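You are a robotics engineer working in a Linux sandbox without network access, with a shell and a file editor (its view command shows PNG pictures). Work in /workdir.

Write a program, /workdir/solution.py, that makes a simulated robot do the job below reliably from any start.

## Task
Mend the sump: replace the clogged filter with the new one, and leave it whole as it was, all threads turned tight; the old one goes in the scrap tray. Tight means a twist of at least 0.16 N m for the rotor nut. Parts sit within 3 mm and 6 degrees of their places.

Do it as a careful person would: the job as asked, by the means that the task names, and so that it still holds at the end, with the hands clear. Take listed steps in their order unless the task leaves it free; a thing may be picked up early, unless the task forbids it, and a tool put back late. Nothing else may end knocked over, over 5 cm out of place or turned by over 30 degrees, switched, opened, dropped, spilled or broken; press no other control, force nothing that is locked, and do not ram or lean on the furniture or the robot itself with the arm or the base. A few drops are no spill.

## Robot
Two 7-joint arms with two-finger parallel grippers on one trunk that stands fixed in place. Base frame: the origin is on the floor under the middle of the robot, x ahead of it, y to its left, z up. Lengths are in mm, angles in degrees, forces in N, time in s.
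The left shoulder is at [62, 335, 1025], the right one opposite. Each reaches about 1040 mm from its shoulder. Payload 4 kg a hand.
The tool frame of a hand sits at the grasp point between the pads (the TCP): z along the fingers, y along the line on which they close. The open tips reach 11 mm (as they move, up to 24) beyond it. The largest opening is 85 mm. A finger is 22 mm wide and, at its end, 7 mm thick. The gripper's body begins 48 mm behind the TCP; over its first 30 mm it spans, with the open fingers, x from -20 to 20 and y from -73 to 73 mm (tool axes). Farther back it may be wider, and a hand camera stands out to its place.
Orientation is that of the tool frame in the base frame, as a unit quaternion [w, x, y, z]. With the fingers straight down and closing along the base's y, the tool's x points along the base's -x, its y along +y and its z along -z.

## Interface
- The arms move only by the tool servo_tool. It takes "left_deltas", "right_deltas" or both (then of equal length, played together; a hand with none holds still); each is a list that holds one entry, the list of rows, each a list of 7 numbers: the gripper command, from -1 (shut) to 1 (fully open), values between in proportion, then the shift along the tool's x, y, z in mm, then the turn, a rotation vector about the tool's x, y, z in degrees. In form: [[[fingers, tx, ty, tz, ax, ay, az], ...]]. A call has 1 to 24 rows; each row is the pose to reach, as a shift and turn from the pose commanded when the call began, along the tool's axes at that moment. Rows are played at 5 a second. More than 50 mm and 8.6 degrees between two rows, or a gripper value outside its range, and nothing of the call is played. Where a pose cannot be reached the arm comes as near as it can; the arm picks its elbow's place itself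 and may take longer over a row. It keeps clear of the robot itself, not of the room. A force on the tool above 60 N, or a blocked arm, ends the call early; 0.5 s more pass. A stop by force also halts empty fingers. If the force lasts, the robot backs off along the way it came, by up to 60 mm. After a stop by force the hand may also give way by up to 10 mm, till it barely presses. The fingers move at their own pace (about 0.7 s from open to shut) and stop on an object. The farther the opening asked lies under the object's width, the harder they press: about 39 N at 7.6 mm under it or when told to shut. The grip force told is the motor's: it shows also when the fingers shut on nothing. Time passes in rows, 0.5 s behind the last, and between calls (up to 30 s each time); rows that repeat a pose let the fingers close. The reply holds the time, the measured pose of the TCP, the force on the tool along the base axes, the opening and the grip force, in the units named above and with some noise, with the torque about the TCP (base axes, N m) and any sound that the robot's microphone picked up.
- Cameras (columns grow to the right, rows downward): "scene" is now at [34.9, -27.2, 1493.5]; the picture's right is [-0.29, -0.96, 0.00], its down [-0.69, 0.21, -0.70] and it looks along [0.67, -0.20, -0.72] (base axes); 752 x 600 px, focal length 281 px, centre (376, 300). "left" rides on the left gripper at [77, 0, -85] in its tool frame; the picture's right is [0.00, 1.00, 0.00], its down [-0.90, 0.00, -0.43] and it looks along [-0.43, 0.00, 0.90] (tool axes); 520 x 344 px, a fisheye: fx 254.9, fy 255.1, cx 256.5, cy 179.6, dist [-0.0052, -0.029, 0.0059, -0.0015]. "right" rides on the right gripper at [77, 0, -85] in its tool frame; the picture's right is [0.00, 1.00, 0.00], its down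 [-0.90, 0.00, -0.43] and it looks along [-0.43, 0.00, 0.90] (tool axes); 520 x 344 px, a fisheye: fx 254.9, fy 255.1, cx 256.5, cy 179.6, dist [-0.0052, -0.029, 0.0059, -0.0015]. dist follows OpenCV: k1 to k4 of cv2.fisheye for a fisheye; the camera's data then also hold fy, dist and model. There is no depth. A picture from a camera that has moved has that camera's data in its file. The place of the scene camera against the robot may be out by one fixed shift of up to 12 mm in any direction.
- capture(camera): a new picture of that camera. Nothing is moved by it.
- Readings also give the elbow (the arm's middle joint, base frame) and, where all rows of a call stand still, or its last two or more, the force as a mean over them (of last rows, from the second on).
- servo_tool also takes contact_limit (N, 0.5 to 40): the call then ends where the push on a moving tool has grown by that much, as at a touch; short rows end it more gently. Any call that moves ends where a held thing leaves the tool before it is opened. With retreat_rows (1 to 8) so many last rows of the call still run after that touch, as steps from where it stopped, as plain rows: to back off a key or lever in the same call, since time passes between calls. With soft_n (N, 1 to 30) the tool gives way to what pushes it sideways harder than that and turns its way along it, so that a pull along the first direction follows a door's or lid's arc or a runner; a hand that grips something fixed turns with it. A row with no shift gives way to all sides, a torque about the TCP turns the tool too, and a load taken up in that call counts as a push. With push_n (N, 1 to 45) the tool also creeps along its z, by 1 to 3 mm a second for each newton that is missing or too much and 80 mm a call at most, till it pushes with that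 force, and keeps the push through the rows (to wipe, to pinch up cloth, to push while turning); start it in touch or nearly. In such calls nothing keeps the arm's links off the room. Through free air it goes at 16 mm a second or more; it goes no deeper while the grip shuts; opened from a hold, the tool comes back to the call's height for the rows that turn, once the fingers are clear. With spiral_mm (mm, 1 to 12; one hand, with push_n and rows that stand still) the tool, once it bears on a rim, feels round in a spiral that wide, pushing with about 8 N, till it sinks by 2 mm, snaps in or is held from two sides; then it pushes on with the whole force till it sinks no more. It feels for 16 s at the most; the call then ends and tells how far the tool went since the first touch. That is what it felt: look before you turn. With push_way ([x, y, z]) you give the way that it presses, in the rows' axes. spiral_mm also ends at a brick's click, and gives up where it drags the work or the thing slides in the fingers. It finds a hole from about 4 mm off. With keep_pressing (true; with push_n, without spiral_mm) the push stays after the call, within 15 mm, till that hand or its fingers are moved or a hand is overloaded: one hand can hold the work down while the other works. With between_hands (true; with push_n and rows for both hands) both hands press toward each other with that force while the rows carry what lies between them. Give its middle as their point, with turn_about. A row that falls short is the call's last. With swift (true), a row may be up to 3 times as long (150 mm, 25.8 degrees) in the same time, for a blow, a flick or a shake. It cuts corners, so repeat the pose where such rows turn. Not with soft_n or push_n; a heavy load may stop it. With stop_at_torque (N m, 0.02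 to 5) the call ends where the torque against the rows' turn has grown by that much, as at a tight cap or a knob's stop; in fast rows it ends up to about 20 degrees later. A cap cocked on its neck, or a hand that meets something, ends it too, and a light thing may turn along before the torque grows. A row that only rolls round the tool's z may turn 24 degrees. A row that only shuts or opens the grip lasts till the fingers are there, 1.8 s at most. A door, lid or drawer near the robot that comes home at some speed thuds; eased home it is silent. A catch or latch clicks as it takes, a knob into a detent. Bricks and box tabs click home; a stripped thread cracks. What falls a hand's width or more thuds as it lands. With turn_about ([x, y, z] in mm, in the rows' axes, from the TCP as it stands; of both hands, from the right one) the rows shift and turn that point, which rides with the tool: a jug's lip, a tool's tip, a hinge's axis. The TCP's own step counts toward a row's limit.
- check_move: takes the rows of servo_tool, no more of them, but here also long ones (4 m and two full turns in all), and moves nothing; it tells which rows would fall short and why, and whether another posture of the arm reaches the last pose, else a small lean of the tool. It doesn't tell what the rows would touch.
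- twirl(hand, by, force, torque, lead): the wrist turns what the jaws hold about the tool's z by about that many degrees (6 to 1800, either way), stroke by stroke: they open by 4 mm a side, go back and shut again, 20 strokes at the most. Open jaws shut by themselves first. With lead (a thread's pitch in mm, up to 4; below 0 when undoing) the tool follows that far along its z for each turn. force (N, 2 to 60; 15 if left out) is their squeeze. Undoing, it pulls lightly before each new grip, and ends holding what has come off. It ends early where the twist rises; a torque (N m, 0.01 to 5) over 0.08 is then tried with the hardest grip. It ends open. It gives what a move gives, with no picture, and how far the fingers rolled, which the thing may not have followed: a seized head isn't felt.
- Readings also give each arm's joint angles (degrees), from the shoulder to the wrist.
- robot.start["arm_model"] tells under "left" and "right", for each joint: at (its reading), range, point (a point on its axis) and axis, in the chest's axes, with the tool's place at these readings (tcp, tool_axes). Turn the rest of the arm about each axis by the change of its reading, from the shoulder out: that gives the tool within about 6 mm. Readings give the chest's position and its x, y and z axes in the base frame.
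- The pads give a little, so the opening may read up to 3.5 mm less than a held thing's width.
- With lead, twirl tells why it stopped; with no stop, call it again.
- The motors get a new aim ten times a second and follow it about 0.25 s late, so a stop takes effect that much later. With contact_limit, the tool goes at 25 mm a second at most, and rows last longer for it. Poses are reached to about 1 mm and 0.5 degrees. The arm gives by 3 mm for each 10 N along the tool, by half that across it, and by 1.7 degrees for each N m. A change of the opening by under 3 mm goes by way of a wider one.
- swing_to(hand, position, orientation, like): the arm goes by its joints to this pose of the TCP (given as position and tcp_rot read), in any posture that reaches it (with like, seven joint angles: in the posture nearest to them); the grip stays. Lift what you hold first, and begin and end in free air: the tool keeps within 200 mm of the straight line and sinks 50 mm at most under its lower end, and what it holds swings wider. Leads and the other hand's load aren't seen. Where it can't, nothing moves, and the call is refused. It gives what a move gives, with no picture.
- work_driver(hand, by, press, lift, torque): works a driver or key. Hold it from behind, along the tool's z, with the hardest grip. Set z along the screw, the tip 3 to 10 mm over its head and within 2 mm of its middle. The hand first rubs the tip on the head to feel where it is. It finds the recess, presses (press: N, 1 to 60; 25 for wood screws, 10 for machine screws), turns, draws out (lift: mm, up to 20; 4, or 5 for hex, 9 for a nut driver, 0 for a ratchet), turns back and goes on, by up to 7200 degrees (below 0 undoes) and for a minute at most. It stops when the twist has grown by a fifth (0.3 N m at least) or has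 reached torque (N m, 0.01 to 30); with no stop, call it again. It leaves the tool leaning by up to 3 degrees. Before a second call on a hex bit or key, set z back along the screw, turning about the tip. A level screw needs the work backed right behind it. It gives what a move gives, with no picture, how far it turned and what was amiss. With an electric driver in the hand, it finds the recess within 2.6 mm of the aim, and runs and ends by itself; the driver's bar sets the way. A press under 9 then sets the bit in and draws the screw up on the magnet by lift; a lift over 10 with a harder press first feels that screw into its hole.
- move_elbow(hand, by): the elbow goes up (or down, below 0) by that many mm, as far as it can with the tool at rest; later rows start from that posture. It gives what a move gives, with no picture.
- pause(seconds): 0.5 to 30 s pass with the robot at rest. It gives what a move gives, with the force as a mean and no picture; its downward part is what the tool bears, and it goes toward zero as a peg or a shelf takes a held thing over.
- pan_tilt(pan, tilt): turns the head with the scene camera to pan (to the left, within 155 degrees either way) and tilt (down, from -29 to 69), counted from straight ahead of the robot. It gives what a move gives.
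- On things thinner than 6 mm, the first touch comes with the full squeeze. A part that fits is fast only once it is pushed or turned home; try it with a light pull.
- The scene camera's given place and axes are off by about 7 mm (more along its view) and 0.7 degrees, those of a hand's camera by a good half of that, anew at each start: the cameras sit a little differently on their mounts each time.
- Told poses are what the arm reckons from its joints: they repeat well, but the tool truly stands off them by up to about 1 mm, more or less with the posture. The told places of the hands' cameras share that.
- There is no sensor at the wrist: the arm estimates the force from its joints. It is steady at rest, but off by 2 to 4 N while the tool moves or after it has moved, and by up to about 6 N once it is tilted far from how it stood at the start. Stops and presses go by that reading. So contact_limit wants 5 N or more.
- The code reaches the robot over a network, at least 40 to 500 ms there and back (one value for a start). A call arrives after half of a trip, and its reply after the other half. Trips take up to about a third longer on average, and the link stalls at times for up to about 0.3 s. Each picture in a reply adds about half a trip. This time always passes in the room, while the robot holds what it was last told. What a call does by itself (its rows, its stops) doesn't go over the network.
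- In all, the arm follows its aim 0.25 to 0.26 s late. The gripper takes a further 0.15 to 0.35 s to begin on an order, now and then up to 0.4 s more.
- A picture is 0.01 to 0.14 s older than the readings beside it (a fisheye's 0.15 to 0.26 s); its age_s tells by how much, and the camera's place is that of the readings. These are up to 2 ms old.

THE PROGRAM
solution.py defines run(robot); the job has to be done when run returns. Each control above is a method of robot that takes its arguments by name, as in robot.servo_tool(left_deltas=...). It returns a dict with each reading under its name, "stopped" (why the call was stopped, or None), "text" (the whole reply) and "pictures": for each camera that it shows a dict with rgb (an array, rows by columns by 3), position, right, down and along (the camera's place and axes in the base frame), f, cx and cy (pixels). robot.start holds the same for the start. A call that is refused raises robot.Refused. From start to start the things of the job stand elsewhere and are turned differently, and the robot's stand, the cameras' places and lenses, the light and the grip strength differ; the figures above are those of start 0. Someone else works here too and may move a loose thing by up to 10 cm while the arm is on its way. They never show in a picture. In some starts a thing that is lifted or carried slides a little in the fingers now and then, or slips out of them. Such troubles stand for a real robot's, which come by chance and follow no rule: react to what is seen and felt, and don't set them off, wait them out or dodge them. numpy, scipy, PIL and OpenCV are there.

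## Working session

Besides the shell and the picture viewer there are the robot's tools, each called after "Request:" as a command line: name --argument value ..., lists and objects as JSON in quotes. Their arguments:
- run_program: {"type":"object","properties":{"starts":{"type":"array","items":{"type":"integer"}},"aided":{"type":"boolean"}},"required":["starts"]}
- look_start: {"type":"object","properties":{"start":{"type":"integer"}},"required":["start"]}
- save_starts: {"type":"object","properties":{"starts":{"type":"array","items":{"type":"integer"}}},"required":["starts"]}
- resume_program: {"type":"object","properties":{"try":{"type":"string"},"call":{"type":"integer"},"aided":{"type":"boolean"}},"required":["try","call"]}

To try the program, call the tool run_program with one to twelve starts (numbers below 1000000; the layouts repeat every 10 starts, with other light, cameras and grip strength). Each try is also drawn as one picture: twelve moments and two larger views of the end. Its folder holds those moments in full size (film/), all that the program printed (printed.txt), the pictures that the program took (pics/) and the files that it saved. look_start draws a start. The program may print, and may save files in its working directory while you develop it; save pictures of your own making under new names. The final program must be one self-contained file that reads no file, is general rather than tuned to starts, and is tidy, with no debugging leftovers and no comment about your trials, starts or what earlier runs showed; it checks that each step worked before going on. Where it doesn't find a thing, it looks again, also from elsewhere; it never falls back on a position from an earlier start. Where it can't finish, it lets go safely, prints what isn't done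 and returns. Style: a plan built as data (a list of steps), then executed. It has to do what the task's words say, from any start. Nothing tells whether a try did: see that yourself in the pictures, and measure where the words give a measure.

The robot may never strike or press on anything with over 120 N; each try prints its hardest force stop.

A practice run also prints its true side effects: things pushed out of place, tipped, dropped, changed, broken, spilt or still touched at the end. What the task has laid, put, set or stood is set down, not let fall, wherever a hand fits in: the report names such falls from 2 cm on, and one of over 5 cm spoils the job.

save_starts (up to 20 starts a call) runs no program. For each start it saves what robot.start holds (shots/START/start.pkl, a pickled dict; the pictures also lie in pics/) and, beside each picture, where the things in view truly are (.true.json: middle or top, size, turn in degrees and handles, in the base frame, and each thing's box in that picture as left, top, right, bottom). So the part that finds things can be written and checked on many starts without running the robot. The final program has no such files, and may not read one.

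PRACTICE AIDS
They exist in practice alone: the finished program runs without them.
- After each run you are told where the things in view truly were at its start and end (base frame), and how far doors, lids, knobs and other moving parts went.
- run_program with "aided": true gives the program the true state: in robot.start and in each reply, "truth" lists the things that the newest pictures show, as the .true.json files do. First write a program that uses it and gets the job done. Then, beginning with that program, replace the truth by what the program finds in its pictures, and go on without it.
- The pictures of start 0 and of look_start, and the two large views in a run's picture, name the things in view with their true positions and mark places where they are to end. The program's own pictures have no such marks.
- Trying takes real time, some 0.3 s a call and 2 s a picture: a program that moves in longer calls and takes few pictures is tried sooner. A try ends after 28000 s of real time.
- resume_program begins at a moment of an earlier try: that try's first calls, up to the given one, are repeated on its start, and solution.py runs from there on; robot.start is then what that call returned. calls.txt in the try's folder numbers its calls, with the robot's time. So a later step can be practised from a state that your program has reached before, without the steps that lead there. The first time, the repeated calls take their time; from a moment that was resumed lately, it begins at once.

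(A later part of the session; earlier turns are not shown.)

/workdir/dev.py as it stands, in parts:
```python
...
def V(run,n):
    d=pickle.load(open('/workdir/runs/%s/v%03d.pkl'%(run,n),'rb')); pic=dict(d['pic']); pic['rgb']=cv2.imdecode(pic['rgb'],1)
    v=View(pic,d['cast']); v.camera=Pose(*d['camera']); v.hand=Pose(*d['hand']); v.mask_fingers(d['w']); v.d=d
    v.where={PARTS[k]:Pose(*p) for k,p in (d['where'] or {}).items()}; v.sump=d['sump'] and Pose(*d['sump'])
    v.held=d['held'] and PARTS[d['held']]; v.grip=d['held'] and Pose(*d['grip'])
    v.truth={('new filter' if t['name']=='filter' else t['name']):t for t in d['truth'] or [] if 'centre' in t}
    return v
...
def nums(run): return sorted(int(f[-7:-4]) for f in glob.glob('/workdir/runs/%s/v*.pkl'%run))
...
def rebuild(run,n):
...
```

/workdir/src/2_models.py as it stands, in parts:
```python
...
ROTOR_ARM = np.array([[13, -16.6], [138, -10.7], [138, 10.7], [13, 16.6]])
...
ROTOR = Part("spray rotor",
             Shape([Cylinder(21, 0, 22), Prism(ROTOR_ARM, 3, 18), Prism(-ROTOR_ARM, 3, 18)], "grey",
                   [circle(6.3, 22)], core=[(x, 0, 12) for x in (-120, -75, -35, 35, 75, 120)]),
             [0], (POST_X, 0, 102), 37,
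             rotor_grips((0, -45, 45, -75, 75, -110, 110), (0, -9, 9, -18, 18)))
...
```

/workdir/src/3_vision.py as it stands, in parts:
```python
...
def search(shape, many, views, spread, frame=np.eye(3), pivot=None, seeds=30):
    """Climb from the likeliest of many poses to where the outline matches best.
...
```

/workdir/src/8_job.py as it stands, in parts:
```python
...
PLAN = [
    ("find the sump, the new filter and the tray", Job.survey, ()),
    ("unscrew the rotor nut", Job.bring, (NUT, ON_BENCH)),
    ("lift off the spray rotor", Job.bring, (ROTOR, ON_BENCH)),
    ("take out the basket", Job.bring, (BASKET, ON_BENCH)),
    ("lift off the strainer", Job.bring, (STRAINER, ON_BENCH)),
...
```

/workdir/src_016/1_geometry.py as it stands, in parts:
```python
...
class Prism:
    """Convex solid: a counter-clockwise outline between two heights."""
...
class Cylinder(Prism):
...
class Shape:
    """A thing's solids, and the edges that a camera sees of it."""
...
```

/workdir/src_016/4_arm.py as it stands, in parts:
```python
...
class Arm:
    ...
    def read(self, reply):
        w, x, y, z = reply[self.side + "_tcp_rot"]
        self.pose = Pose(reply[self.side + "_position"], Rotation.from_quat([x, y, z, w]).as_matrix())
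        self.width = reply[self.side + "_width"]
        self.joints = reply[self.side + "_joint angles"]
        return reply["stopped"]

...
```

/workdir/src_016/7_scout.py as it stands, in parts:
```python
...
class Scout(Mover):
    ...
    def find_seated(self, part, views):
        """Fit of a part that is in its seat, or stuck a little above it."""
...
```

```bash
cd /workdir && ls runs | grep 017 && for s in 20 21 22 23 24 25 26 27 28 29 30 31; do echo "== $s"; grep -h "twirl" runs/017_start$s/log.txt | cut -c1-330 | sed 's/ q \[[^]]*\]//' ; grep -h "TROUBLE\|NOZZLES\|REFUSED" runs/017_start$s/log.txt | cut -c1-120; done | head -150
```

```text
017_start20
017_start21
017_start22
017_start23
017_start24
017_start25
017_start26
017_start27
017_start28
017_start29
017_start30
017_start31
== 20
 33  152.0    . twirl  {'hand': 'right', 'by': -720, 'force': 30, 'lead': -1.25} [668.1, -250.4, 896.8] F [-2.3, -2.2, -1.7] w 47.5  
 34  222.8    . twirl  {'hand': 'right', 'by': -720, 'force': 30, 'lead': -1.25} [668.5, -250.8, 898.9] F [-1.4, 0.1, 0.1] w 44.9  
 35  295.7    . twirl  {'hand': 'right', 'by': -720, 'force': 30, 'lead': -1.25} [668.2, -250.5, 901.9] F [0.8, -1.1, -1.1] w 44.9  
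 36  315.2    . twirl  {'hand': 'right', 'by': -720, 'force': 30, 'lead': -1.25} [668.5, -250.3, 907.5] F [-1.6, -1.6, -2.7] w 29.5 STOP: it has come off its thread and is still held  
251  801.6    . twirl  {'hand': 'right', 'by': 720, 'force': 30, 'lead': 1.25, 'torque': 0.35} [668.6, -250.8, 899.8] F [-0.6, -0.2, 0.8] w 45.6  
252  852.5    . twirl  {'hand': 'right', 'by': 720, 'force': 30, 'lead': 1.25, 'torque': 0.35} [668.6, -250.5, 897.8] F [-2.2, -1.3, 0.1] w 44.9  
253  913.4    . twirl  {'hand': 'right', 'by': 720, 'force': 30, 'lead': 1.25, 'torque': 0.35} [668.5, -250.6, 895.2] F [-1.5, -1.1, -0.4] w 44.9  
254  935.9    . twirl  {'hand': 'right', 'by': 720, 'force': 30, 'lead': 1.25, 'torque': 0.35} [668.2, -250.5, 895.6] F [-0.8, -1.4, 1.4] w 44.9 STOP: the twist at the wrist rose to the torque asked for  
255  948.4    . twirl  {'hand': 'right', 'by': 60, 'force': 30, 'lead': 1.25, 'torque': 0.35} [668.0, -250.6, 895.8] F [0.1, -0.9, 2.1] w 44.9 STOP: the twist at the wrist rose to the torque asked for  
219  682.5 NOZZLES 0.271 
== 21
 31  144.9    . twirl  {'hand': 'right', 'by': -720, 'force': 30, 'lead': -1.25} [667.8, -199.8, 895.5] F [-1.5, -1.6, 0.7] w 46.8  
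 32  217.3    . twirl  {'hand': 'right', 'by': -720, 'force': 30, 'lead': -1.25} [667.1, -199.8, 899.6] F [-0.2, -2.1, 1.6] w 44.7  
 33  289.1    . twirl  {'hand': 'right', 'by': -720, 'force': 30, 'lead': -1.25} [667.8, -199.8, 902.9] F [0.0, -1.9, 0.8] w 44.7  
 34  308.4    . twirl  {'hand': 'right', 'by': -720, 'force': 30, 'lead': -1.25} [666.2, -200.6, 908.8] F [0.2, -1.5, -0.7] w 29.6 STOP: it has come off its thread and is still held  
267  806.5    . twirl  {'hand': 'right', 'by': 720, 'force': 30, 'lead': 1.25, 'torque': 0.35} [667.9, -199.8, 897.2] F [-0.3, -0.3, 0.5] w 47.6  
268  868.5    . twirl  {'hand': 'right', 'by': 720, 'force': 30, 'lead': 1.25, 'torque': 0.35} [667.5, -200.3, 895.8] F [-2.3, -1.7, -0.7] w 47.6  
269  929.5    . twirl  {'hand': 'right', 'by': 720, 'force': 30, 'lead': 1.25, 'torque': 0.35} [666.9, -199.8, 894.1] F [-1.1, -0.7, -0.8] w 47.6  
270  952.8    . twirl  {'hand': 'right', 'by': 720, 'force': 30, 'lead': 1.25, 'torque': 0.35} [666.8, -199.7, 894.5] F [-0.9, -1.3, -0.6] w 46.8 STOP: the twist at the wrist rose to the torque asked for  
271  964.8    . twirl  {'hand': 'right', 'by': 60, 'force': 30, 'lead': 1.25, 'torque': 0.35} [666.5, -199.7, 894.9] F [-1.1, -3.4, -0.5] w 44.7 STOP: the twist at the wrist rose to the torque asked for  
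234  700.7 NOZZLES 0.343 
== 22
 32  151.8    . twirl  {'hand': 'right', 'by': -720, 'force': 30, 'lead': -1.25} [668.0, -200.0, 895.9] F [-0.4, 1.4, 0.8] w 46.8  
 33  224.3    . twirl  {'hand': 'right', 'by': -720, 'force': 30, 'lead': -1.25} [668.0, -200.1, 899.5] F [0.5, 0.0, 0.6] w 44.9  
 34  296.0    . twirl  {'hand': 'right', 'by': -720, 'force': 30, 'lead': -1.25} [667.8, -199.9, 902.1] F [1.0, -0.6, 2.1] w 44.9  
 35  315.6    . twirl  {'hand': 'right', 'by': -720, 'force': 30, 'lead': -1.25} [667.6, -199.6, 908.0] F [0.3, 1.5, -0.4] w 29.6 STOP: it has come off its thread and is still held  
261  790.7    . twirl  {'hand': 'right', 'by': 720, 'force': 30, 'lead': 1.25, 'torque': 0.35} [667.6, -199.6, 899.5] F [0.8, -1.1, 0.4] w 45.6  
262  852.2    . twirl  {'hand': 'right', 'by': 720, 'force': 30, 'lead': 1.25, 'torque': 0.35} [668.4, -199.2, 896.7] F [0.0, -0.1, 1.8] w 44.9  
263  923.0    . twirl  {'hand': 'right', 'by': 720, 'force': 30, 'lead': 1.25, 'torque': 0.35} [668.1, -199.7, 894.7] F [-1.5, -1.1, -0.2] w 44.9 STOP: the twist at the wrist rose to the torque asked for  
264  936.0    . twirl  {'hand': 'right', 'by': 60, 'force': 30, 'lead': 1.25, 'torque': 0.35} [668.4, -199.3, 894.8] F [-0.8, 0.6, 0.9] w 44.9 STOP: the twist at the wrist rose to the torque asked for  
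229  688.9 NOZZLES 0.305 
== 23
 35  160.7    . twirl  {'hand': 'right', 'by': -720, 'force': 30, 'lead': -1.25} [667.9, -149.7, 896.2] F [0.4, -0.2, -0.6] w 45.5  
 36  234.5    . twirl  {'hand': 'right', 'by': -720, 'force': 30, 'lead': -1.25} [668.2, -149.7, 898.1] F [-0.2, -1.3, -2.0] w 44.4  
 37  307.0    . twirl  {'hand': 'right', 'by': -720, 'force': 30, 'lead': -1.25} [667.6, -149.7, 902.0] F [1.0, 0.5, -0.7] w 44.9  
 38  326.5    . twirl  {'hand': 'right', 'by': -720, 'force': 30, 'lead': -1.25} [668.0, -149.2, 907.9] F [-0.7, -0.8, -2.3] w 29.7 STOP: it has come off its thread and is still held  
247  828.4    . twirl  {'hand': 'right', 'by': 720, 'force': 30, 'lead': 1.25, 'torque': 0.35} [668.2, -149.8, 897.6] F [0.4, -0.8, 0.3] w 47.1  
248  891.5    . twirl  {'hand': 'right', 'by': 720, 'force': 30, 'lead': 1.25, 'torque': 0.35} [668.0, -150.0, 895.5] F [0.2, 1.2, -2.8] w 47.1  
249  953.5    . twirl  {'hand': 'right', 'by': 720, 'force': 30, 'lead': 1.25, 'torque': 0.35} [668.0, -150.1, 893.7] F [0.6, 0.2, -1.0] w 46.7 STOP: the twist at the wrist rose to the torque asked for  
250  965.8    . twirl  {'hand': 'right', 'by': 60, 'force': 30, 'lead': 1.25, 'torque': 0.35} [668.0, -150.0, 894.0] F [1.5, 0.0, -0.5] w 44.9 STOP: the twist at the wrist rose to the torque asked for  
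216  708.1 NOZZLES 0.269 
== 24
 34  156.4    . twirl  {'hand': 'right', 'by': -720, 'force': 30, 'lead': -1.25} [667.7, -249.4, 896.4] F [-0.9, 0.6, -2.0] w 47.5  
 35  227.9    . twirl  {'hand': 'right', 'by': -720, 'force': 30, 'lead': -1.25} [668.2, -249.1, 899.3] F [-2.0, 1.0, -2.2] w 44.8  
 36  301.1    . twirl  {'hand': 'right', 'by': -720, 'force': 30, 'lead': -1.25} [667.8, -249.3, 901.4] F [-1.1, 2.1, -1.7] w 44.8  
 37  320.8    . twirl  {'hand': 'right', 'by': -720, 'force': 30, 'lead': -1.25} [667.3, -249.1, 907.4] F [0.6, -1.3, -0.6] w 29.6 STOP: it has come off its thread and is still held  
248  780.8    . twirl  {'hand': 'right', 'by': 720, 'force': 30, 'lead': 1.25, 'torque': 0.35} [668.0, -249.1, 901.5] F [-2.0, 0.4, -1.5] w 45.6  
249  842.4    . twirl  {'hand': 'right', 'by': 720, 'force': 30, 'lead': 1.25, 'torque': 0.35} [667.9, -249.2, 899.8] F [-1.7, 0.4, 0.4] w 44.8  
250  912.2    . twirl  {'hand': 'right', 'by': 720, 'force': 30, 'lead': 1.25, 'torque': 0.35} [668.3, -248.6, 898.9] F [-1.5, -0.3, -1.4] w 44.8 STOP: the twist at the wrist rose to the torque asked for  
251  924.3    . twirl  {'hand': 'right', 'by': 60, 'force': 30, 'lead': 1.25, 'torque': 0.35} [668.5, -248.3, 899.1] F [-1.1, 1.6, -0.6] w 44.8 STOP: the twist at the wrist rose to the torque asked for  
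218  680.5 NOZZLES 0.156 
== 25
 32  156.2    . twirl  {'hand': 'right', 'by': -720, 'force': 30, 'lead': -1.25} [668.3, -299.7, 895.8] F [-0.3, -0.3, 0.7] w 47.6  
 33  229.1    . twirl  {'hand': 'right', 'by': -720, 'force': 30, 'lead': -1.25} [668.9, -299.8, 899.1] F [-1.3, 0.0, 1.1] w 47.6  
 34  301.0    . twirl  {'hand': 'right', 'by': -720, 'force': 30, 'lead': -1.25} [668.1, -299.4, 902.7] F [-2.1, 0.6, 0.9] w 47.6  
 35  321.1    . twirl  {'hand': 'right', 'by': -720, 'force': 30, 'lead': -1.25} [668.5, -299.1, 908.8] F [-0.4, 0.2, 0.6] w 31.6 STOP: it has come off its thread and is still held  
303  920.3    . twirl  {'hand': 'right', 'by': 720, 'force': 30, 'lead': 1.25, 'torque': 0.35} [668.4, -299.7, 899.7] F [-0.9, -1.2, 0.3] w 44.9  
304  980.6    . twirl  {'hand': 'right', 'by': 720, 'force': 30, 'lead': 1.25, 'torque': 0.35} [668.1, -299.3, 897.0] F [-1.3, 0.3, 0.0] w 44.9  
305 1051.4    . twirl  {'hand': 'right', 'by': 720, 'force': 30, 'lead': 1.25, 'torque': 0.35} [669.0, -298.8, 894.8] F [0.0, 1.0, 1.1] w 44.9 STOP: the twist at the wrist rose to the torque asked for  
306 1064.2    . twirl  {'hand': 'right', 'by': 60, 'force': 30, 'lead': 1.25, 'torque': 0.35} [669.1, -298.7, 895.1] F [-1.4, 0.5, 0.6] w 44.9 STOP: the twist at the wrist rose to the torque asked for  
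171  592.0 TROUBLE it slipped out of the fingers
274  820.0 NOZZLES 0.351 
== 26
 34  151.8    . twirl  {'hand': 'right', 'by': -720, 'force': 30, 'lead': -1.25} [668.2, -249.9, 895.6] F [2.8, -0.6, 0.2] w 47.6  
 35  223.1    . twirl  {'hand': 'right', 'by': -720, 'force': 30, 'lead': -1.25} [668.0, -250.2, 898.5] F [0.1, -0.8, 0.7] w 44.8  
 36  295.5    . twirl  {'hand': 'right', 'by': -720, 'force': 30, 'lead': -1.25} [668.1, -249.8, 901.4] F [0.8, 0.8, 1.3] w 44.8  
 37  315.0    . twirl  {'hand': 'right', 'by': -720, 'force': 30, 'lead': -1.25} [668.5, -249.4, 907.8] F [1.0, 0.9, 1.3] w 29.7 STOP: it has come off its thread and is still held  
259  807.6    . twirl  {'hand': 'right', 'by': 720, 'force': 30, 'lead': 1.25, 'torque': 0.35} [669.0, -249.7, 899.9] F [0.6, 0.2, 1.7] w 45.5  
260  868.5    . twirl  {'hand': 'right', 'by': 720, 'force': 30, 'lead': 1.25, 'torque': 0.35} [667.9, -249.8, 897.7] F [2.6, 1.9, 1.1] w 44.8  
261  931.0    . twirl  {'hand': 'right', 'by': 720, 'force': 30, 'lead': 1.25, 'torque': 0.35} [668.4, -249.6, 895.5] F [0.6, -0.2, -0.6] w 44.8  
262  953.7    . twirl  {'hand': 'right', 'by': 720, 'force': 30, 'lead': 1.25, 'torque': 0.35} [668.2, -249.6, 895.5] F [-0.2, 0.7, -0.2] w 44.8 STOP: the twist at the wrist rose to the torque asked for  
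263  965.9    . twirl  {'hand': 'right', 'by': 60, 'force': 30, 'lead': 1.25, 'torque': 0.35} [668.1, -249.6, 895.7] F [1.4, 2.7, -0.5] w 44.8 STOP: the twist at the wrist rose to the torque asked for  
228  698.7 NOZZLES 0.256 
== 27
 33  162.7    . twirl  {'hand': 'right', 'by': -720, 'force': 30, 'lead': -1.25} [717.9, -199.9, 895.7] F [0.0, 1.0, 1.6] w 46.2  
 34  236.5    . twirl  {'hand': 'right', 'by': -720, 'force': 30, 'lead': -1.25} [718.0, -200.0, 898.2] F [-1.5, 0.6, 1.8] w 44.4  
 35  309.3    . twirl  {'hand': 'right', 'by': -720, 'force': 30, 'lead': -1.25} [717.7, -199.9, 900.9] F [0.2, -0.2, 2.5] w 44.4  
 36  329.2    . twirl  {'hand': 'right', 'by': -720, 'force': 30, 'lead': -1.25} [718.3, -200.1, 906.2] F [0.8, 0.4, 0.8] w 29.6 STOP: it has come off its thread and is still held  
249  845.9    . twirl  {'hand': 'right', 'by': 720, 'force': 30, 'lead': 1.25, 'torque': 0.35} [717.8, -199.4, 899.2] F [1.2, -1.4, 1.5] w 46.6  
250  909.5    . twirl  {'hand': 'right', 'by': 720, 'force': 30, 'lead': 1.25, 'torque': 0.35} [717.7, -198.9, 897.2] F [-1.1, 0.1, 1.1] w 44.8  
251  972.1    . twirl  {'hand': 'right', 'by': 720, 'force': 30, 'lead': 1.25, 'torque': 0.35} [718.3, -199.3, 895.1] F [-0.2, 0.6, 3.5] w 44.8  
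252  985.4    . twirl  {'hand': 'right', 'by': 720, 'force': 30, 'lead': 1.25, 'torque': 0.35} [718.2, -199.5, 895.0] F [0.0, 0.0, 0.9] w 44.8 STOP: the twist at the wrist rose to the torque asked for  
253  997.7    . twirl  {'hand': 'right', 'by': 60, 'force': 30, 'lead': 1.25, 'torque': 0.35} [718.1, -199.6, 895.2] F [-1.8, -0.7, 2.2] w 44.8 STOP: the twist at the wrist rose to the torque asked for  
218  721.4 NOZZLES 0.212 
== 28
 31  153.8    . twirl  {'hand': 'right', 'by': -720, 'force': 30, 'lead': -1.25} [666.9, -249.8, 895.5] F [-1.1, 0.6, -0.1] w 47.6  
 32  226.8    . twirl  {'hand': 'right', 'by': -720, 'force': 30, 'lead': -1.25} [667.5, -250.0, 898.2] F [0.2, 0.6, 0.5] w 44.9  
 33  298.6    . twirl  {'hand': 'right', 'by': -720, 'force': 30, 'lead': -1.25} [667.4, -250.0, 901.1] F [-2.5, 1.1, 0.1] w 44.9  
 34  319.1    . twirl  {'hand': 'right', 'by': -720, 'force': 30, 'lead': -1.25} [667.0, -249.9, 906.7] F [-0.2, 0.9, -0.7] w 29.7 STOP: it has come off its thread and is still held  
251  822.3    . twirl  {'hand': 'right', 'by': 720, 'force': 30, 'lead': 1.25, 'torque': 0.35} [667.2, -250.1, 898.3] F [0.2, 0.8, 1.1] w 45.5  
252  884.5    . twirl  {'hand': 'right', 'by': 720, 'force': 30, 'lead': 1.25, 'torque': 0.35} [668.1, -249.9, 896.9] F [-0.6, 0.2, -0.4] w 44.9  
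253  955.6    . twirl  {'hand': 'right', 'by': 720, 'force': 30, 'lead': 1.25, 'torque': 0.35} [667.8, -249.6, 895.2] F [0.5, -0.5, 0.4] w 44.9 STOP: the twist at the wrist rose to the torque asked for  
254  968.5    . twirl  {'hand': 'right', 'by': 60, 'force': 30, 'lead': 1.25, 'torque': 0.35} [667.9, -249.4, 895.4] F [-0.1, 0.3, 0.7] w 44.9 STOP: the twist at the wrist rose to the torque asked for  
223  718.2 NOZZLES 0.135 
== 29
 32  155.9    . twirl  {'hand': 'right', 'by': -720, 'force': 30, 'lead': -1.25} [668.5, -249.3, 896.6] F [0.2, 1.3, 0.5] w 47.7  
 33  227.3    . twirl  {'hand': 'right', 'by': -720, 'force': 30, 'lead': -1.25} [668.1, -249.9, 899.1] F [-0.6, 0.1, 0.7] w 44.7  
 34  298.3    . twirl  {'hand': 'right', 'by': -720, 'force': 30, 'lead': -1.25} [667.9, -249.5, 902.4] F [0.2, 1.3, 0.5] w 44.7  
 35  318.4    . twirl  {'hand': 'right', 'by': -720, 'force': 30, 'lead': -1.25} [668.5, -249.6, 907.5] F [-1.4, 1.3, 0.6] w 29.7 STOP: it has come off its thread and is still held  
242  788.1    . twirl  {'hand': 'right', 'by': 720, 'force': 30, 'lead': 1.25, 'torque': 0.35} [668.6, -249.5, 899.4] F [-2.0, 3.4, -0.8] w 45.6  
243  849.5    . twirl  {'hand': 'right', 'by': 720, 'force': 30, 'lead': 1.25, 'torque': 0.35} [668.4, -249.3, 898.0] F [-1.7, 1.4, 2.0] w 44.7  
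244  921.9    . twirl  {'hand': 'right', 'by': 720, 'force': 30, 'lead': 1.25, 'torque': 0.35} [667.9, -249.8, 895.7] F [0.0, 1.0, 0.9] w 44.7 STOP: the twist at the wrist rose to the torque asked for  
245  934.4    . twirl  {'hand': 'right', 'by': 60, 'force': 30, 'lead': 1.25, 'torque': 0.35} [668.0, -249.6, 896.0] F [-1.3, 2.9, 1.1] w 44.7 STOP: the twist at the wrist rose to the torque asked for  
214  690.0 NOZZLES 0.203 
== 30
 31  147.5    . twirl  {'hand': 'right', 'by': -720, 'force': 30, 'lead': -1.25} [667.7, -250.3, 895.7] F [0.1, 0.6, 2.9] w 47.7  
 32  219.7    . twirl  {'hand': 'right', 'by': -720, 'force': 30, 'lead': -1.25} [667.8, -250.8, 899.6] F [0.1, 0.5, 0.4] w 44.8  
 33  291.6    . twirl  {'hand': 'right', 'by': -720, 'force': 30, 'lead': -1.25} [668.3, -250.0, 902.7] F [-2.0, 0.9, 0.3] w 44.8  
 34  310.9    . twirl  {'hand': 'right', 'by': -720, 'force': 30, 'lead': -1.25} [668.0, -250.4, 908.0] F [-0.6, 0.5, 0.8] w 29.6 STOP: it has come off its thread and is still held  
243  755.7    . twirl  {'hand': 'right', 'by': 720, 'force': 30, 'lead': 1.25, 'torque': 0.35} [667.8, -250.6, 898.9] F [1.5, 0.8, 2.7] w 45.6  
244  807.9    . twirl  {'hand': 'right', 'by': 720, 'force': 30, 'lead': 1.25, 'torque': 0.35} [668.2, -250.5, 896.3] F [-0.7, 0.0, 1.9] w 44.8  
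245  868.7    . twirl  {'hand': 'right', 'by': 720, 'force': 30, 'lead': 1.25, 'torque': 0.35} [668.4, -250.2, 894.5] F [0.6, -0.8, 1.9] w 44.8  
246  890.6    . twirl  {'hand': 'right', 'by': 720, 'force': 30, 'lead': 1.25, 'torque': 0.35} [668.3, -250.4, 895.0] F [0.8, 0.2, 2.3] w 44.8 STOP: the twist at the wrist rose to the torque asked for  
247  903.2    . twirl  {'hand': 'right', 'by': 60, 'force': 30, 'lead': 1.25, 'torque': 0.35} [668.1, -250.3, 895.4] F [0.1, 1.6, 2.9] w 44.8 STOP: the twist at the wrist rose to the torque asked for  
214  645.5 NOZZLES 0.264 
== 31
 32  140.1    . twirl  {'hand': 'right', 'by': -720, 'force': 30, 'lead': -1.25} [668.3, -199.7, 895.3] F [0.0, -0.5, 1.4] w 46.9  
 33  211.8    . twirl  {'hand': 'right', 'by': -720, 'force': 30, 'lead': -1.25} [668.4, -199.3, 897.9] F [0.5, 2.0, 0.6] w 44.8  
 34  284.1    . twirl  {'hand': 'right', 'by': -720, 'force': 30, 'lead': -1.25} [668.5, -199.6, 901.2] F [0.5, 0.6, 0.2] w 44.8  
 35  303.9    . twirl  {'hand': 'right', 'by': -720, 'force': 30, 'lead': -1.25} [667.3, -200.5, 906.2] F [1.9, -2.0, 1.3] w 29.7 STOP: it has come off its thread and is still held  
250  795.2    . twirl  {'hand': 'right', 'by': 720, 'force': 30, 'lead': 1.25, 'torque': 0.35} [668.4, -199.7, 898.4] F [0.5, -0.8, 1.2] w 45.5  
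251  855.8    . twirl  {'hand': 'right', 'by': 720, 'force': 30, 'lead': 1.25, 'torque': 0.35} [668.3, -199.5, 896.5] F [-0.4, -1.4, 1.1] w 44.8  
252  917.6    . twirl  {'hand': 'right', 'by': 720, 'force': 30, 'lead': 1.25, 'torque': 0.35} [667.7, -199.9, 894.4] F [1.7, 0.0, 0.2] w 44.8  
253  940.3    . twirl  {'hand': 'right', 'by': 720, 'force': 30, 'lead': 1.25, 'torque': 0.35} [667.6, -199.7, 894.7] F [1.2, -1.3, 1.2] w 44.8 STOP: the twist at the wrist rose to the torque asked for  
254  952.8    . twirl  {'hand': 'right', 'by': 60, 'force': 30, 'lead': 1.25, 'torque': 0.35} [667.4, -199.6, 894.8] F [1.5, 1.2, 2.7] w 44.8 STOP: the twist at the wrist rose to the torque asked for  
222  695.1 NOZZLES 0.109 
```

View /workdir/runs/017_start25/film.png

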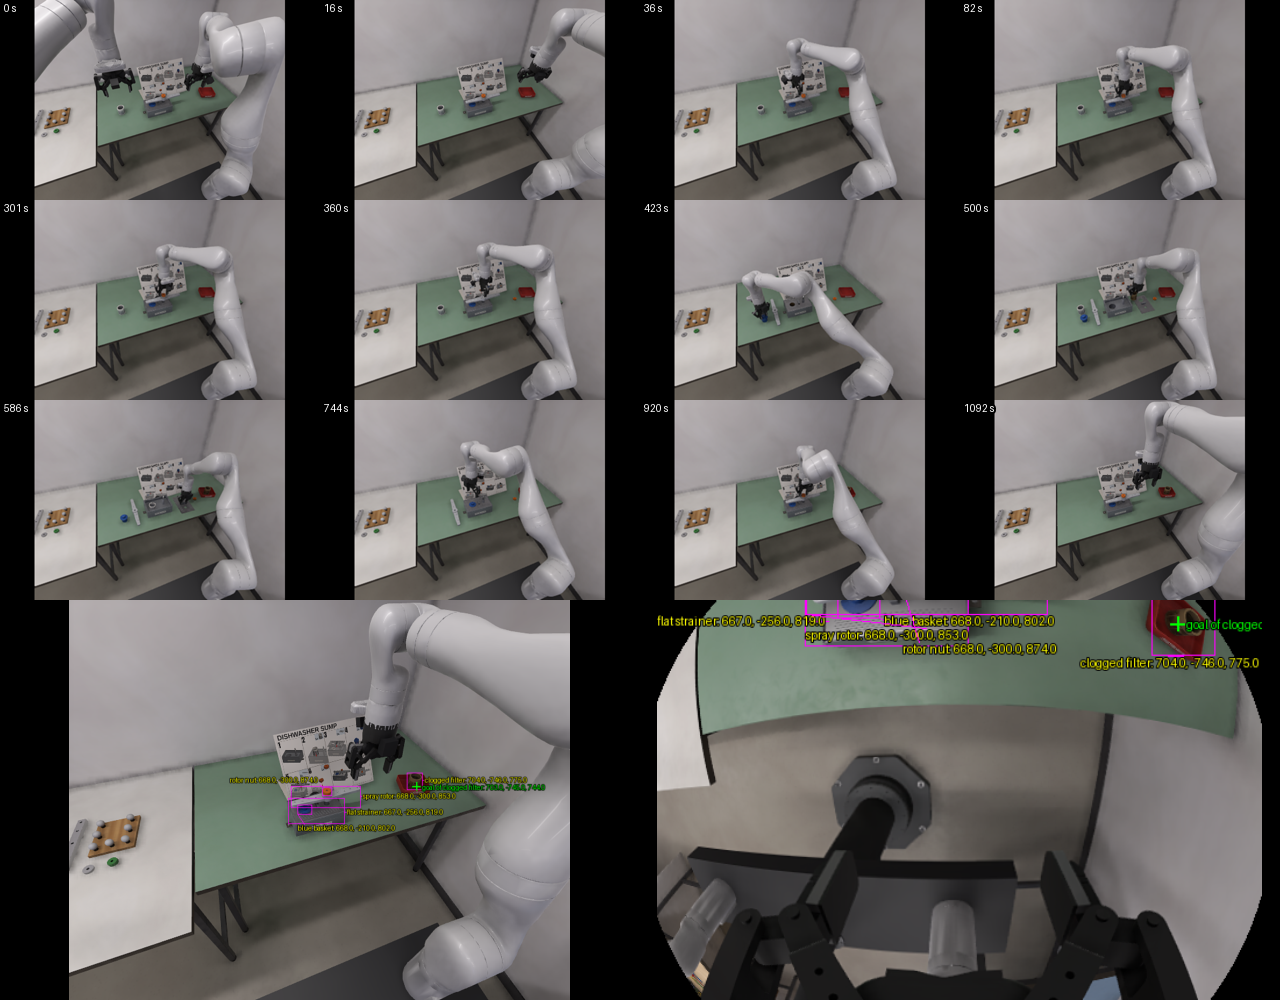

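```bash
cd /workdir && awk '$1>=238 && $1<=256' runs/017_start24/log.txt | cut -c1-210 | sed 's/ q \[[^]]*\]//'; echo; awk '$1>=165 && $1<=200' runs/017_start25/log.txt | cut -c1-190 | sed 's/ q \[[^]]*\]//'
```

```text
238  717.9    . servo_tool 1  [667.7, -249.4, 901.7] F [-0.8, -1.2, -1.0] w 41.4  
239  719.9    . servo_tool 7  [667.4, -249.4, 946.8] F [-0.9, 1.1, -2.6] w 41.4  
240  719.9 SEE rotor nut 1.16 [ 667.9 -248.8  873.1] y104.9 t0.0  0.0s
240  719.9 PUT in the sump True
240  719.9 PLAN rotor nut in the sump lean 0 cost 0.0 w 32 open 48 wind 0 -> [ 667.5 -249.4  865.6] y104.9 t0.0 wind 7 0.0s
241  721.7    . servo_tool 4  [667.7, -249.5, 946.6] F [-1.5, 2.0, -1.8] w 47.5  
242  721.7 SEE rotor nut 1.13 [ 668.1 -248.7  873.7] y98.0 t0.0  0.1s
243  723.2    . servo_tool 3  [669.2, -248.8, 932.5] F [-1.8, 0.8, 0.3] w 47.5  
244  724.2    . servo_tool 2  [667.7, -248.5, 932.7] F [-1.6, 1.0, -0.2] w 47.5  
245  726.6    . servo_tool 9 {'contact_limit': 7.0} [667.6, -247.9, 901.2] F [-0.6, 0.0, 0.7] w 47.5  
246  727.7    . servo_tool 2  [668.6, -249.4, 902.2] F [-1.8, -0.2, -2.0] w 47.5  
247  728.7    . servo_tool 2  [667.4, -248.5, 902.4] F [-1.7, 0.5, -0.8] w 47.5  
248  780.8    . twirl  {'hand': 'right', 'by': 720, 'force': 30, 'lead': 1.25, 'torque': 0.35} [668.0, -249.1, 901.5] F [-2.0, 0.4, -1.5] w 45.6  
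248  780.8      + {'fingers rolled': 720.0, 'strokes': 5}
249  842.4    . twirl  {'hand': 'right', 'by': 720, 'force': 30, 'lead': 1.25, 'torque': 0.35} [667.9, -249.2, 899.8] F [-1.7, 0.4, 0.4] w 44.8  
249  842.4      + {'fingers rolled': 720.0, 'strokes': 5}
250  912.2    . twirl  {'hand': 'right', 'by': 720, 'force': 30, 'lead': 1.25, 'torque': 0.35} [668.3, -248.6, 898.9] F [-1.5, -0.3, -1.4] w 44.8 STOP: the twist at the wrist r
250  912.2      + {'fingers rolled': 692.0, 'strokes': 6}
251  924.3    . twirl  {'hand': 'right', 'by': 60, 'force': 30, 'lead': 1.25, 'torque': 0.35} [668.5, -248.3, 899.1] F [-1.1, 1.6, -0.6] w 44.8 STOP: the twist at the wrist ros
251  924.3      + {'fingers rolled': 1.0, 'strokes': 2}
252  925.9    . servo_tool 1  [668.5, -248.3, 899.1] F [-1.3, 1.7, -1.4] w 46.0  
253  927.9    . servo_tool 7  [668.0, -249.1, 944.4] F [-1.3, -0.4, -2.7] w 46.0  
255  933.2    . servo_tool 22  [667.6, -249.1, 983.4] F [-1.7, 0.6, -1.9] w 84.7  
256  933.2 SEE spray rotor 0.78 [ 667.4 -249.   842.6] y-90.1 t0.0  1.2s

165  579.4    . servo_tool 2  [649.4, -480.1, 797.2] F [-0.9, -0.5, 0.7] w 56.4  
166  581.9    . servo_tool 9 {'contact_limit': 7.0} [648.7, -479.7, 766.9] F [0.2, -0.5, 2.8] w 56.4  
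167  583.0    . servo_tool 2  [649.7, -480.1, 765.7] F [-0.4, -1.3, 2.2] w 56.4  
168  584.0    . servo_tool 2  [649.6, -480.0, 767.3] F [-0.7, -0.3, 1.6] w 56.4  
169  585.9    . servo_tool 1  [649.1, -479.8, 767.5] F [-1.1, -0.6, 1.8] w 40.1  
170  587.6    . servo_tool 5 {'contact_limit': 25} [649.0, -479.5, 786.1] F [-2.1, -0.6, 0.6] w 40.1  
171  592.0    . servo_tool 24  [655.3, -409.5, 900.2] F [-0.9, 0.8, 0.6] w 0.0 STOP: stopped in row 19 (right hand): the held thing left the tool; the comman
171  592.0 TROUBLE it slipped out of the fingers
172  594.2    . servo_tool 7 {'contact_limit': 25} [655.2, -408.5, 928.6] F [-1.5, 0.1, -0.3] w 0.0  
173  597.1    . servo_tool 11  [659.3, -407.5, 1012.8] F [-1.9, -2.0, -0.2] w 85.3  
174  597.1 SEE flat strainer 1.02 [ 666.1 -442.1  739.9] y-169.7 t0.0  0.3s
175  601.3    . servo_tool 14  [661.1, -406.4, 1013.0] F [-1.2, 0.7, 0.8] w 85.3  
176  601.3 SEE flat strainer 0.96 [ 666.2 -442.6  740. ] y-169.9 t0.0  0.2s
177  607.4    . servo_tool 24  [659.4, -406.4, 1013.9] F [-1.2, -0.3, 1.0] w 85.3  
178  608.3    . servo_tool 1  [660.2, -406.5, 1012.8] F [-1.7, 0.2, 1.7] w 85.3  
179  608.3 SEE flat strainer 1.02 [ 666.2 -442.1  739.9] y-169.7 t0.0  0.3s
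179  608.3 SEE flat strainer 1.14 [ 666.2 -442.2  740. ] y-169.8 t0.0  0.0s
179  608.3 PLAN flat strainer in the sump lean 0 cost 0.0 w 40 open 56 wind 21 -> [ 668.1 -255.   809. ] y-89.9 t0.0 wind 83 0.1s
180  617.1    . servo_tool 21  [661.9, -443.4, 836.6] F [-1.4, 1.4, 1.6] w 56.4  
181  619.0    . servo_tool 4 {'contact_limit': 25} [661.1, -442.9, 810.8] F [-1.8, 0.2, 2.0] w 56.4  
182  619.0 SEE flat strainer 1.12 [ 665.9 -441.9  740. ] y-169.9 t0.0  0.0s
183  620.6    . servo_tool 3  [661.3, -442.0, 797.0] F [-1.0, 1.1, 0.7] w 56.4  
184  621.7    . servo_tool 2  [661.4, -443.0, 796.0] F [-0.8, 1.2, 1.1] w 56.4  
185  624.2    . servo_tool 9 {'contact_limit': 7.0} [661.2, -442.8, 767.0] F [-1.3, 0.3, 1.2] w 56.4  
186  626.2    . servo_tool 1  [661.3, -442.6, 767.4] F [-1.3, -0.7, 0.7] w 40.1  
187  627.9    . servo_tool 5 {'contact_limit': 25} [660.6, -442.6, 785.9] F [0.5, -1.1, -0.8] w 40.1  
188  631.9    . servo_tool 16 {'contact_limit': 25} [660.8, -442.3, 859.4] F [-1.2, 1.3, -1.4] w 40.1  
189  637.3    . servo_tool 24  [667.1, -269.9, 925.2] F [-0.9, 0.3, -0.4] w 40.1  
190  638.8    . servo_tool 4  [668.3, -259.1, 913.3] F [-0.7, 0.4, 1.5] w 40.1  
191  638.8 INHAND flat strainer 0.91 d [ 1.3 -0.  -0.8] rot [ 0.  -0.4 -0.2] [ 668.3 -253.3  887.3] y-89.5 t0.4 
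191  638.8 INSERT flat strainer [ 668.1 -255.   809. ] y-89.9 t0.0 hand [ 668.1 -259.7  836.3]
192  640.4    . servo_tool 2  [668.0, -260.0, 912.2] F [-0.9, 0.2, 1.2] w 40.1  
193  645.9    . servo_tool 24 {'contact_limit': 7.0} [668.1, -260.0, 851.8] F [-0.9, 0.1, 0.6] w 40.1  
194  648.1    . servo_tool 9 {'contact_limit': 7.0} [668.8, -259.3, 842.1] F [-0.7, 0.4, 1.8] w 40.1 STOP: stopped in row 8 (right hand): the force on the too
195  649.5    . servo_tool 5 {'contact_limit': 7.0} [668.4, -259.4, 842.1] F [-1.1, 0.2, 1.8] w 40.1 STOP: stopped in row 3 (right hand): the force on the too
196  666.8    . servo_tool 3 {'push_n': 10, 'spiral_mm': 4, 'push_way': ''} [669.4, -258.5, 838.6] F [-12.6, -12.5, 11.1] w 40.1  
196  666.8      + {'the right tool went since the first touch': [0.7, 1.0, -3.2]}
197  668.3    . servo_tool 4 {'contact_limit': 7.0} [669.4, -258.5, 838.6] F [-3.1, -1.8, 2.6] w 40.5 STOP: stopped in row 4 (right hand): the force on the to
198  669.7    . servo_tool 4 {'contact_limit': 7.0} [669.4, -258.5, 838.6] F [-1.7, -2.1, 2.5] w 40.1 STOP: stopped in row 4 (right hand): the force on the to
199  671.0    . servo_tool 1  [669.5, -258.5, 838.6] F [-0.8, -1.6, 1.4] w 50.3  
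200  673.1    . servo_tool 7  [670.0, -257.0, 883.8] F [-1.6, -0.9, 1.0] w 50.3  
```

```bash
cd /workdir && for s in 20 21 22 23 24 25 26 27 28 29 30 31; do python3 - <<EOF
import re
L=open('runs/017_start$s/log.txt').read().split('\n')
sc=[(float(m[2]),m[1],int(l[:3])) for l in L for m in [re.search(r'SEE (.*?) (-?\d\.\d\d) ',l)] if m]
F=[(round(sum(float(x)**2 for x in m[1].split(','))**.5),int(l[:3])) for l in L for m in [re.search(r' F \[([^\]]*)\]',l)] if m]
print($s,'lowest merits',sorted(sc)[:4],'max F',sorted(F)[-2:],'spirals',sum('spiral' in l for l in L),'PUT False',sum('PUT' in l and 'False' in l for l in L))
EOF
done; ./hl 016_start0 150 | tail -30 | head -24
```

```text
20 lowest merits [(0.75, 'spray rotor', 262), (0.77, 'spray rotor', 265), (0.79, 'spray rotor', 260), (0.8, 'spray rotor', 265)] max F [(7, 98), (7, 129)] spirals 0 PUT False 0
21 lowest merits [(0.74, 'spray rotor', 281), (0.75, 'spray rotor', 281), (0.76, 'spray rotor', 276), (0.77, 'spray rotor', 278)] max F [(8, 65), (8, 92)] spirals 1 PUT False 0
22 lowest merits [(0.78, 'spray rotor', 269), (0.79, 'flat strainer', 183), (0.82, 'spray rotor', 271), (0.85, 'flat strainer', 98)] max F [(9, 199), (10, 91)] spirals 0 PUT False 0
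23 lowest merits [(0.67, 'spray rotor', 260), (0.72, 'spray rotor', 260), (0.76, 'spray rotor', 255), (0.77, 'flat strainer', 174)] max F [(6, 86), (6, 148)] spirals 0 PUT False 0
24 lowest merits [(0.75, 'spray rotor', 261), (0.76, 'spray rotor', 261), (0.78, 'spray rotor', 256), (0.8, 'flat strainer', 174)] max F [(5, 212), (6, 46)] spirals 0 PUT False 0
25 lowest merits [(0.57, 'blue basket', 234), (0.78, 'spray rotor', 311), (0.8, 'spray rotor', 313), (0.84, 'flat strainer', 201)] max F [(14, 220), (21, 196)] spirals 2 PUT False 1
26 lowest merits [(0.74, 'spray rotor', 270), (0.75, 'spray rotor', 273), (0.76, 'spray rotor', 268), (0.77, 'spray rotor', 273)] max F [(7, 222), (9, 72)] spirals 0 PUT False 0
27 lowest merits [(0.75, 'spray rotor', 260), (0.76, 'spray rotor', 263), (0.77, 'spray rotor', 263), (0.78, 'spray rotor', 258)] max F [(8, 212), (9, 85)] spirals 0 PUT False 0
28 lowest merits [(0.73, 'spray rotor', 201), (0.75, 'spray rotor', 261), (0.76, 'spray rotor', 264), (0.77, 'spray rotor', 264)] max F [(7, 150), (7, 217)] spirals 0 PUT False 0
29 lowest merits [(0.75, 'spray rotor', 255), (0.76, 'spray rotor', 255), (0.78, 'flat strainer', 171), (0.78, 'spray rotor', 250)] max F [(8, 186), (8, 208)] spirals 0 PUT False 0
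30 lowest merits [(0.78, 'flat strainer', 173), (0.82, 'spray rotor', 252), (0.85, 'flat strainer', 92), (0.86, 'scrap tray', 23)] max F [(10, 68), (10, 208)] spirals 0 PUT False 0
31 lowest merits [(0.72, 'spray rotor', 261), (0.73, 'spray rotor', 264), (0.75, 'flat strainer', 172), (0.75, 'spray rotor', 264)] max F [(8, 216), (10, 64)] spirals 0 PUT False 0
275  830.2 SEE spray rotor 0.81 [556.7 -83.5 739.2] y-90.1 t0.0 TRUE [558.0, -84.0, 751.0] y-90.0 t180 z740.0 1.5s
277  836.7 SEE spray rotor 0.94 [557.5 -83.7 739.1] y-90.2 t0.0 TRUE [558.0, -84.0, 751.0] y-90.0 t180 z740.0 0.0s
279  840.4 SEE spray rotor 1.01 [557.6 -83.5 739.2] y-90.3 t0.0 TRUE [558.0, -84.0, 751.0] y-90.0 t180 z740.0 0.0s
282  847.0 SEE spray rotor 0.92 [557.5 -83.6 739.2] y-90.1 t0.0 TRUE [558.0, -84.0, 751.0] y-90.0 t180 z740.0 0.0s
282  847.0 SEE spray rotor 0.96 [557.6 -83.6 739.2] y-90.2 t0.0 TRUE [558.0, -84.0, 751.0] y-90.0 t180 z740.0 0.1s
282  847.0 PLAN spray rotor in the sump lean 8 cost 0.0 w 42 open 58 wind 59 -> [ 668.  -249.3  841.2] y-89.6 t0.0 wind 78 0.1s
286  858.0 SEE spray rotor 1.07 [557.8 -83.6 739.4] y-90.2 t0.0 TRUE [558.0, -84.0, 751.0] y-90.0 t180 z740.0 0.0s
294  871.5 TROUBLE it slipped out of the fingers
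297  877.5 SEE spray rotor 0.46 [529.2 -83.4 739.2] y-92.0 t0.0 TRUE [532.0, -83.0, 761.0] y-90.0 t90 z730.0 1.3s
299  882.5 SEE spray rotor 0.43 [ 479.8 -244.2  739.2] y-94.0 t0.0 TRUE [532.0, -83.0, 761.0] y-90.0 t90 z730.0 1.0s
302  890.1 SEE spray rotor 0.42 [529.7 -79.3 739.2] y-91.6 t0.0 TRUE [532.0, -83.0, 761.0] y-90.0 t90 z730.0 1.3s
302  890.1 SEE spray rotor 0.48 [529.2 -83.4 739.2] y-91.9 t0.0 TRUE [532.0, -83.0, 761.0] y-90.0 t90 z730.0 5.1s
304  902.0 SEE spray rotor 0.54 [526.7 279.3 739.2] y-177.5 t0.0 TRUE [532.0, -83.0, 761.0] y-90.0 t90 z730.0 1.7s
306  907.4 SEE spray rotor 0.48 [ 891.7 -221.5  739.2] y-82.1 t0.0 TRUE [532.0, -83.0, 761.0] y-90.0 t90 z730.0 1.2s
309  915.2 SEE spray rotor 0.43 [513.9  46.3 739.2] y-82.2 t0.0 TRUE [532.0, -83.0, 761.0] y-90.0 t90 z730.0 1.3s
309  915.2 SEE spray rotor 0.55 [526.6 279.3 739.2] y-177.9 t0.0 TRUE [532.0, -83.0, 761.0] y-90.0 t90 z730.0 2.5s
311  927.2 SEE spray rotor 0.34 [481.7 112.5 739.2] y-92.7 t0.0 TRUE [532.0, -83.0, 761.0] y-90.0 t90 z730.0 0.6s
313  931.4 SEE spray rotor 0.28 [675.4 282.5 739.2] y-176.5 t0.0 TRUE [532.0, -83.0, 761.0] y-90.0 t90 z730.0 0.5s
316  938.5 SEE spray rotor 0.38 [526.9 280.1 739.2] y-178.6 t0.0 TRUE [532.0, -83.0, 761.0] y-90.0 t90 z730.0 0.8s
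316  938.5 SEE spray rotor 0.30 [527.5 280.3 739.2] y-178.6 t0.0 TRUE [532.0, -83.0, 761.0] y-90.0 t90 z730.0 2.4s
324  962.6 SEE spray rotor 0.43 [529.5 -80.1 739.1] y-91.8 t0.0 TRUE [532.0, -83.0, 761.0] y-90.0 t90 z730.0 1.4s
326  967.7 SEE spray rotor 0.56 [ 479.3 -279.   739.2] y-93.8 t0.0 TRUE [532.0, -83.0, 761.0] y-90.0 t90 z730.0 1.0s
329  975.2 SEE spray rotor 0.41 [541.8  48.7 739.2] y-98.1 t0.0 TRUE [532.0, -83.0, 761.0] y-90.0 t90 z730.0 1.4s
329  975.2 SEE spray rotor 0.40 [ 479.5 -277.4  739.1] y-94.0 t0.0 TRUE [532.0, -83.0, 761.0] y-90.0 t90 z730.0 4.5s
```

```bash
cd /workdir && python3 - <<'EOF'
import glob,re
for f in sorted(glob.glob('runs/0*/log.txt')):
    L=open(f).read().split('\n')
    for i,l in enumerate(L):
        if 'the held thing left the tool' in l and 'servo_tool' in l:
            nxt=[x for x in L[i:i+30] if ' SEE ' in x][:1]
            prev=[x for x in L[:i] if ' PLAN ' in x][-1:]
            print(f[5:-8],re.sub(r' q \[[^]]*\]','',l)[:135]); print('      ',prev[0][:70] if prev else '','|',nxt[0][10:140] if nxt else '')
print(len(glob.glob('runs/01[0-7]*/log.txt')))
EOF
cat > t27.py <<'EOF'
from dev import *
import re
arms=[Prism(ROTOR_ARM,3,18),Prism(-ROTOR_ARM,3,18)]
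core=ROTOR.shape.core
variants={'now':ROTOR.shape,'nomark':Shape(ROTOR.shape.solids,'grey',core=core),
 'nut':Shape(ROTOR.shape.solids+[Cylinder(15.8,28.5,40)],'grey',core=core,drawn=ROTOR.shape.solids),
 'arms':Shape(ROTOR.shape.solids,'grey',core=core,drawn=arms)}
out={k:[] for k in variants}
for s in range(20,32):
    run='017_start%d'%s
    ns=sorted({int(l[:3]) for l in open('runs/%s/log.txt'%run) if 'SEE spray rotor' in l and ' 84' in l.split('[')[1][10:]})
    J,v=rebuild(run,nums(run)[11])
    for k,sh in variants.items():
        ROTOR.exposed=sh
        out[k].append([round(J.find_seated(ROTOR,[V(run,n)])[0],2) for n in ns])
for k in out:
    print(k); 
    for r in out[k]: print('  ',*r)
EOF
python3 t27.py
```

```text
013_start0  56  369.4    . servo_tool 10  [577.3, -638.9, 843.0] F [-1.3, -1.8, 1.1] w 0.0 STOP: stopped in row 10 (right hand): the held thing le
        47  347.7 PLAN spray rotor on the bench lean 0 open 58 wind 82 -> [ 5 |  SEE spray rotor 0.91 [ 577.9 -638.8  738.9] y90.2 t0.0 TRUE [578.0, -640.0, 751.0] y90.0 t0 z740.0 0.2s
013_start3  74  393.1    . servo_tool 9  [593.4, 75.1, 884.6] F [1.6, -0.3, 0.7] w 0.0 STOP: stopped in row 9 (right hand): the held thing left th
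        64  376.3 PLAN blue basket on the bench lean 0 open 42 wind 0 -> [593 |  SEE blue basket 0.00 None TRUE [455.0, 316.0, 24.0] y82.0 t78 z-9.0 0.0s
015_start1 170  614.5    . servo_tool 24  [679.2, -115.1, 883.8] F [0.1, -0.5, 1.0] w 0.0 STOP: stopped in row 24 (right hand): the held thing lef
       160  596.2 PLAN new filter in the sump lean 24 open 68 wind 0 -> [ 668 |  SEE new filter 0.70 [489.9 -81.6 766.1] y0.5 t90.0 TRUE [674.0, -118.0, 810.0] y78.0 t61 z765.0 0.9s
015_start1 207  690.0    . servo_tool 5 {'contact_limit': 25} [635.2, 70.6, 787.4] F [0.1, 0.0, -1.5] w 0.0 STOP: stopped in row 5 (right hand): t
       199  676.1 PLAN flat strainer in the sump lean 0 open 56 wind -35 -> [ |  SEE flat strainer 0.99 [638.5  70.4 740.2] y-179.9 t0.0 TRUE [638.0, 70.0, 750.0] y-180.0 t0 z740.0 0.3s
016_start0 294  871.5    . servo_tool 15 {'contact_limit': 25} [557.8, -82.7, 826.4] F [0.2, -1.2, 1.7] w 0.0 STOP: stopped in row 10 (right hand)
       282  847.0 PLAN spray rotor in the sump lean 8 cost 0.0 w 42 open 58 w |  SEE spray rotor 0.46 [529.2 -83.4 739.2] y-92.0 t0.0 TRUE [532.0, -83.0, 761.0] y-90.0 t90 z730.0 1.3s
016_start13 120  467.9    . servo_tool 12 {'contact_limit': 25} [669.0, -59.5, 842.4] F [0.1, 0.5, -2.0] w 0.0 STOP: stopped in row 8 (right hand):
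       113  456.3 PLAN clogged filter in the scrap tray lean 0 cost 0.0 w 52  |  SEE clogged filter 1.16 [669.4 -60.7 745.2] y114.1 t0.0 TRUE [668.0, -61.0, 777.0] y-92.0 t0 z746.0 0.0s
017_start25 171  592.0    . servo_tool 24  [655.3, -409.5, 900.2] F [-0.9, 0.8, 0.6] w 0.0 STOP: stopped in row 19 (right hand): the held thing lef
       160  572.8 PLAN flat strainer in the sump lean 0 cost 0.0 w 40 open 56 |  SEE flat strainer 1.02 [ 666.1 -442.1  739.9] y-169.7 t0.0  0.3s
53
now
   0.93 0.95 0.98 0.79 0.75 0.8
   0.93 0.96 0.96 0.76 0.77 0.74
   0.93 0.93 0.91 0.78 0.82
   0.91 0.93 0.92 0.76 0.78 0.67
   0.91 0.96 0.93 0.78 0.8 0.76
   0.91 0.94 0.93 0.78 0.8
   0.93 0.97 0.98 0.76 0.74 0.77
   0.89 0.95 0.97 0.78 0.75 0.77
   0.88 0.91 0.95 0.78 0.75 0.77
   0.91 0.93 0.91 0.78 0.78 0.76
   0.94 0.92 0.89 0.82
   0.93 0.93 0.91 0.76 0.72 0.75
nomark
   0.95 0.99 1.0 0.88 0.88 0.87
   0.95 0.98 0.99 0.83 0.89 0.82
   0.96 0.97 0.94 0.87 0.94
   0.95 0.99 0.95 0.85 0.9 0.75
   0.94 1.0 0.98 0.86 0.91 0.85
   0.93 0.99 0.97 0.86 0.91
   0.95 1.01 1.0 0.85 0.86 0.85
   0.9 1.0 0.97 0.87 0.84 0.87
   0.91 0.95 0.97 0.86 0.88 0.85
   0.93 0.98 0.95 0.86 0.89 0.83
   0.97 0.94 0.94 0.9
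   0.96 0.98 0.93 0.82 0.84 0.81
nut
   0.94 1.04 1.05 0.92 0.92 0.88
   0.94 1.03 1.03 0.88 0.93 0.84
   0.93 1.03 1.02 0.9 1.0
   0.93 1.02 1.01 0.9 0.95 0.78
   0.93 1.05 1.04 0.88 0.98 0.89
   0.91 1.03 1.02 0.9 0.97
   0.94 1.06 1.05 0.89 0.91 0.87
   0.91 1.06 1.05 0.9 0.91 0.89
   0.9 1.02 1.02 0.88 0.94 0.86
   0.92 1.02 1.02 0.89 0.99 0.86
   0.97 1.02 1.02 0.95
   0.94 1.04 1.02 0.86 0.94 0.83
arms
   0.92 1.1 1.08 0.93 1.05 0.92
   0.95 1.04 1.01 0.91 1.03 0.88
   0.94 1.06 1.02 0.91 1.07
   0.94 1.03 1.01 0.93 1.02 0.79
   0.91 1.04 1.02 0.94 1.07 0.92
   0.91 0.99 0.99 0.9 1.05
   0.94 1.12 1.1 0.9 1.04 0.93
   0.93 1.09 1.09 0.91 0.95 0.92
   0.92 1.03 1.04 0.92 1.03 0.92
   0.9 1.07 1.02 0.92 1.08 0.88
   0.99 1.06 1.06 0.97
   0.95 1.08 1.02 0.89 1.01 0.84
```

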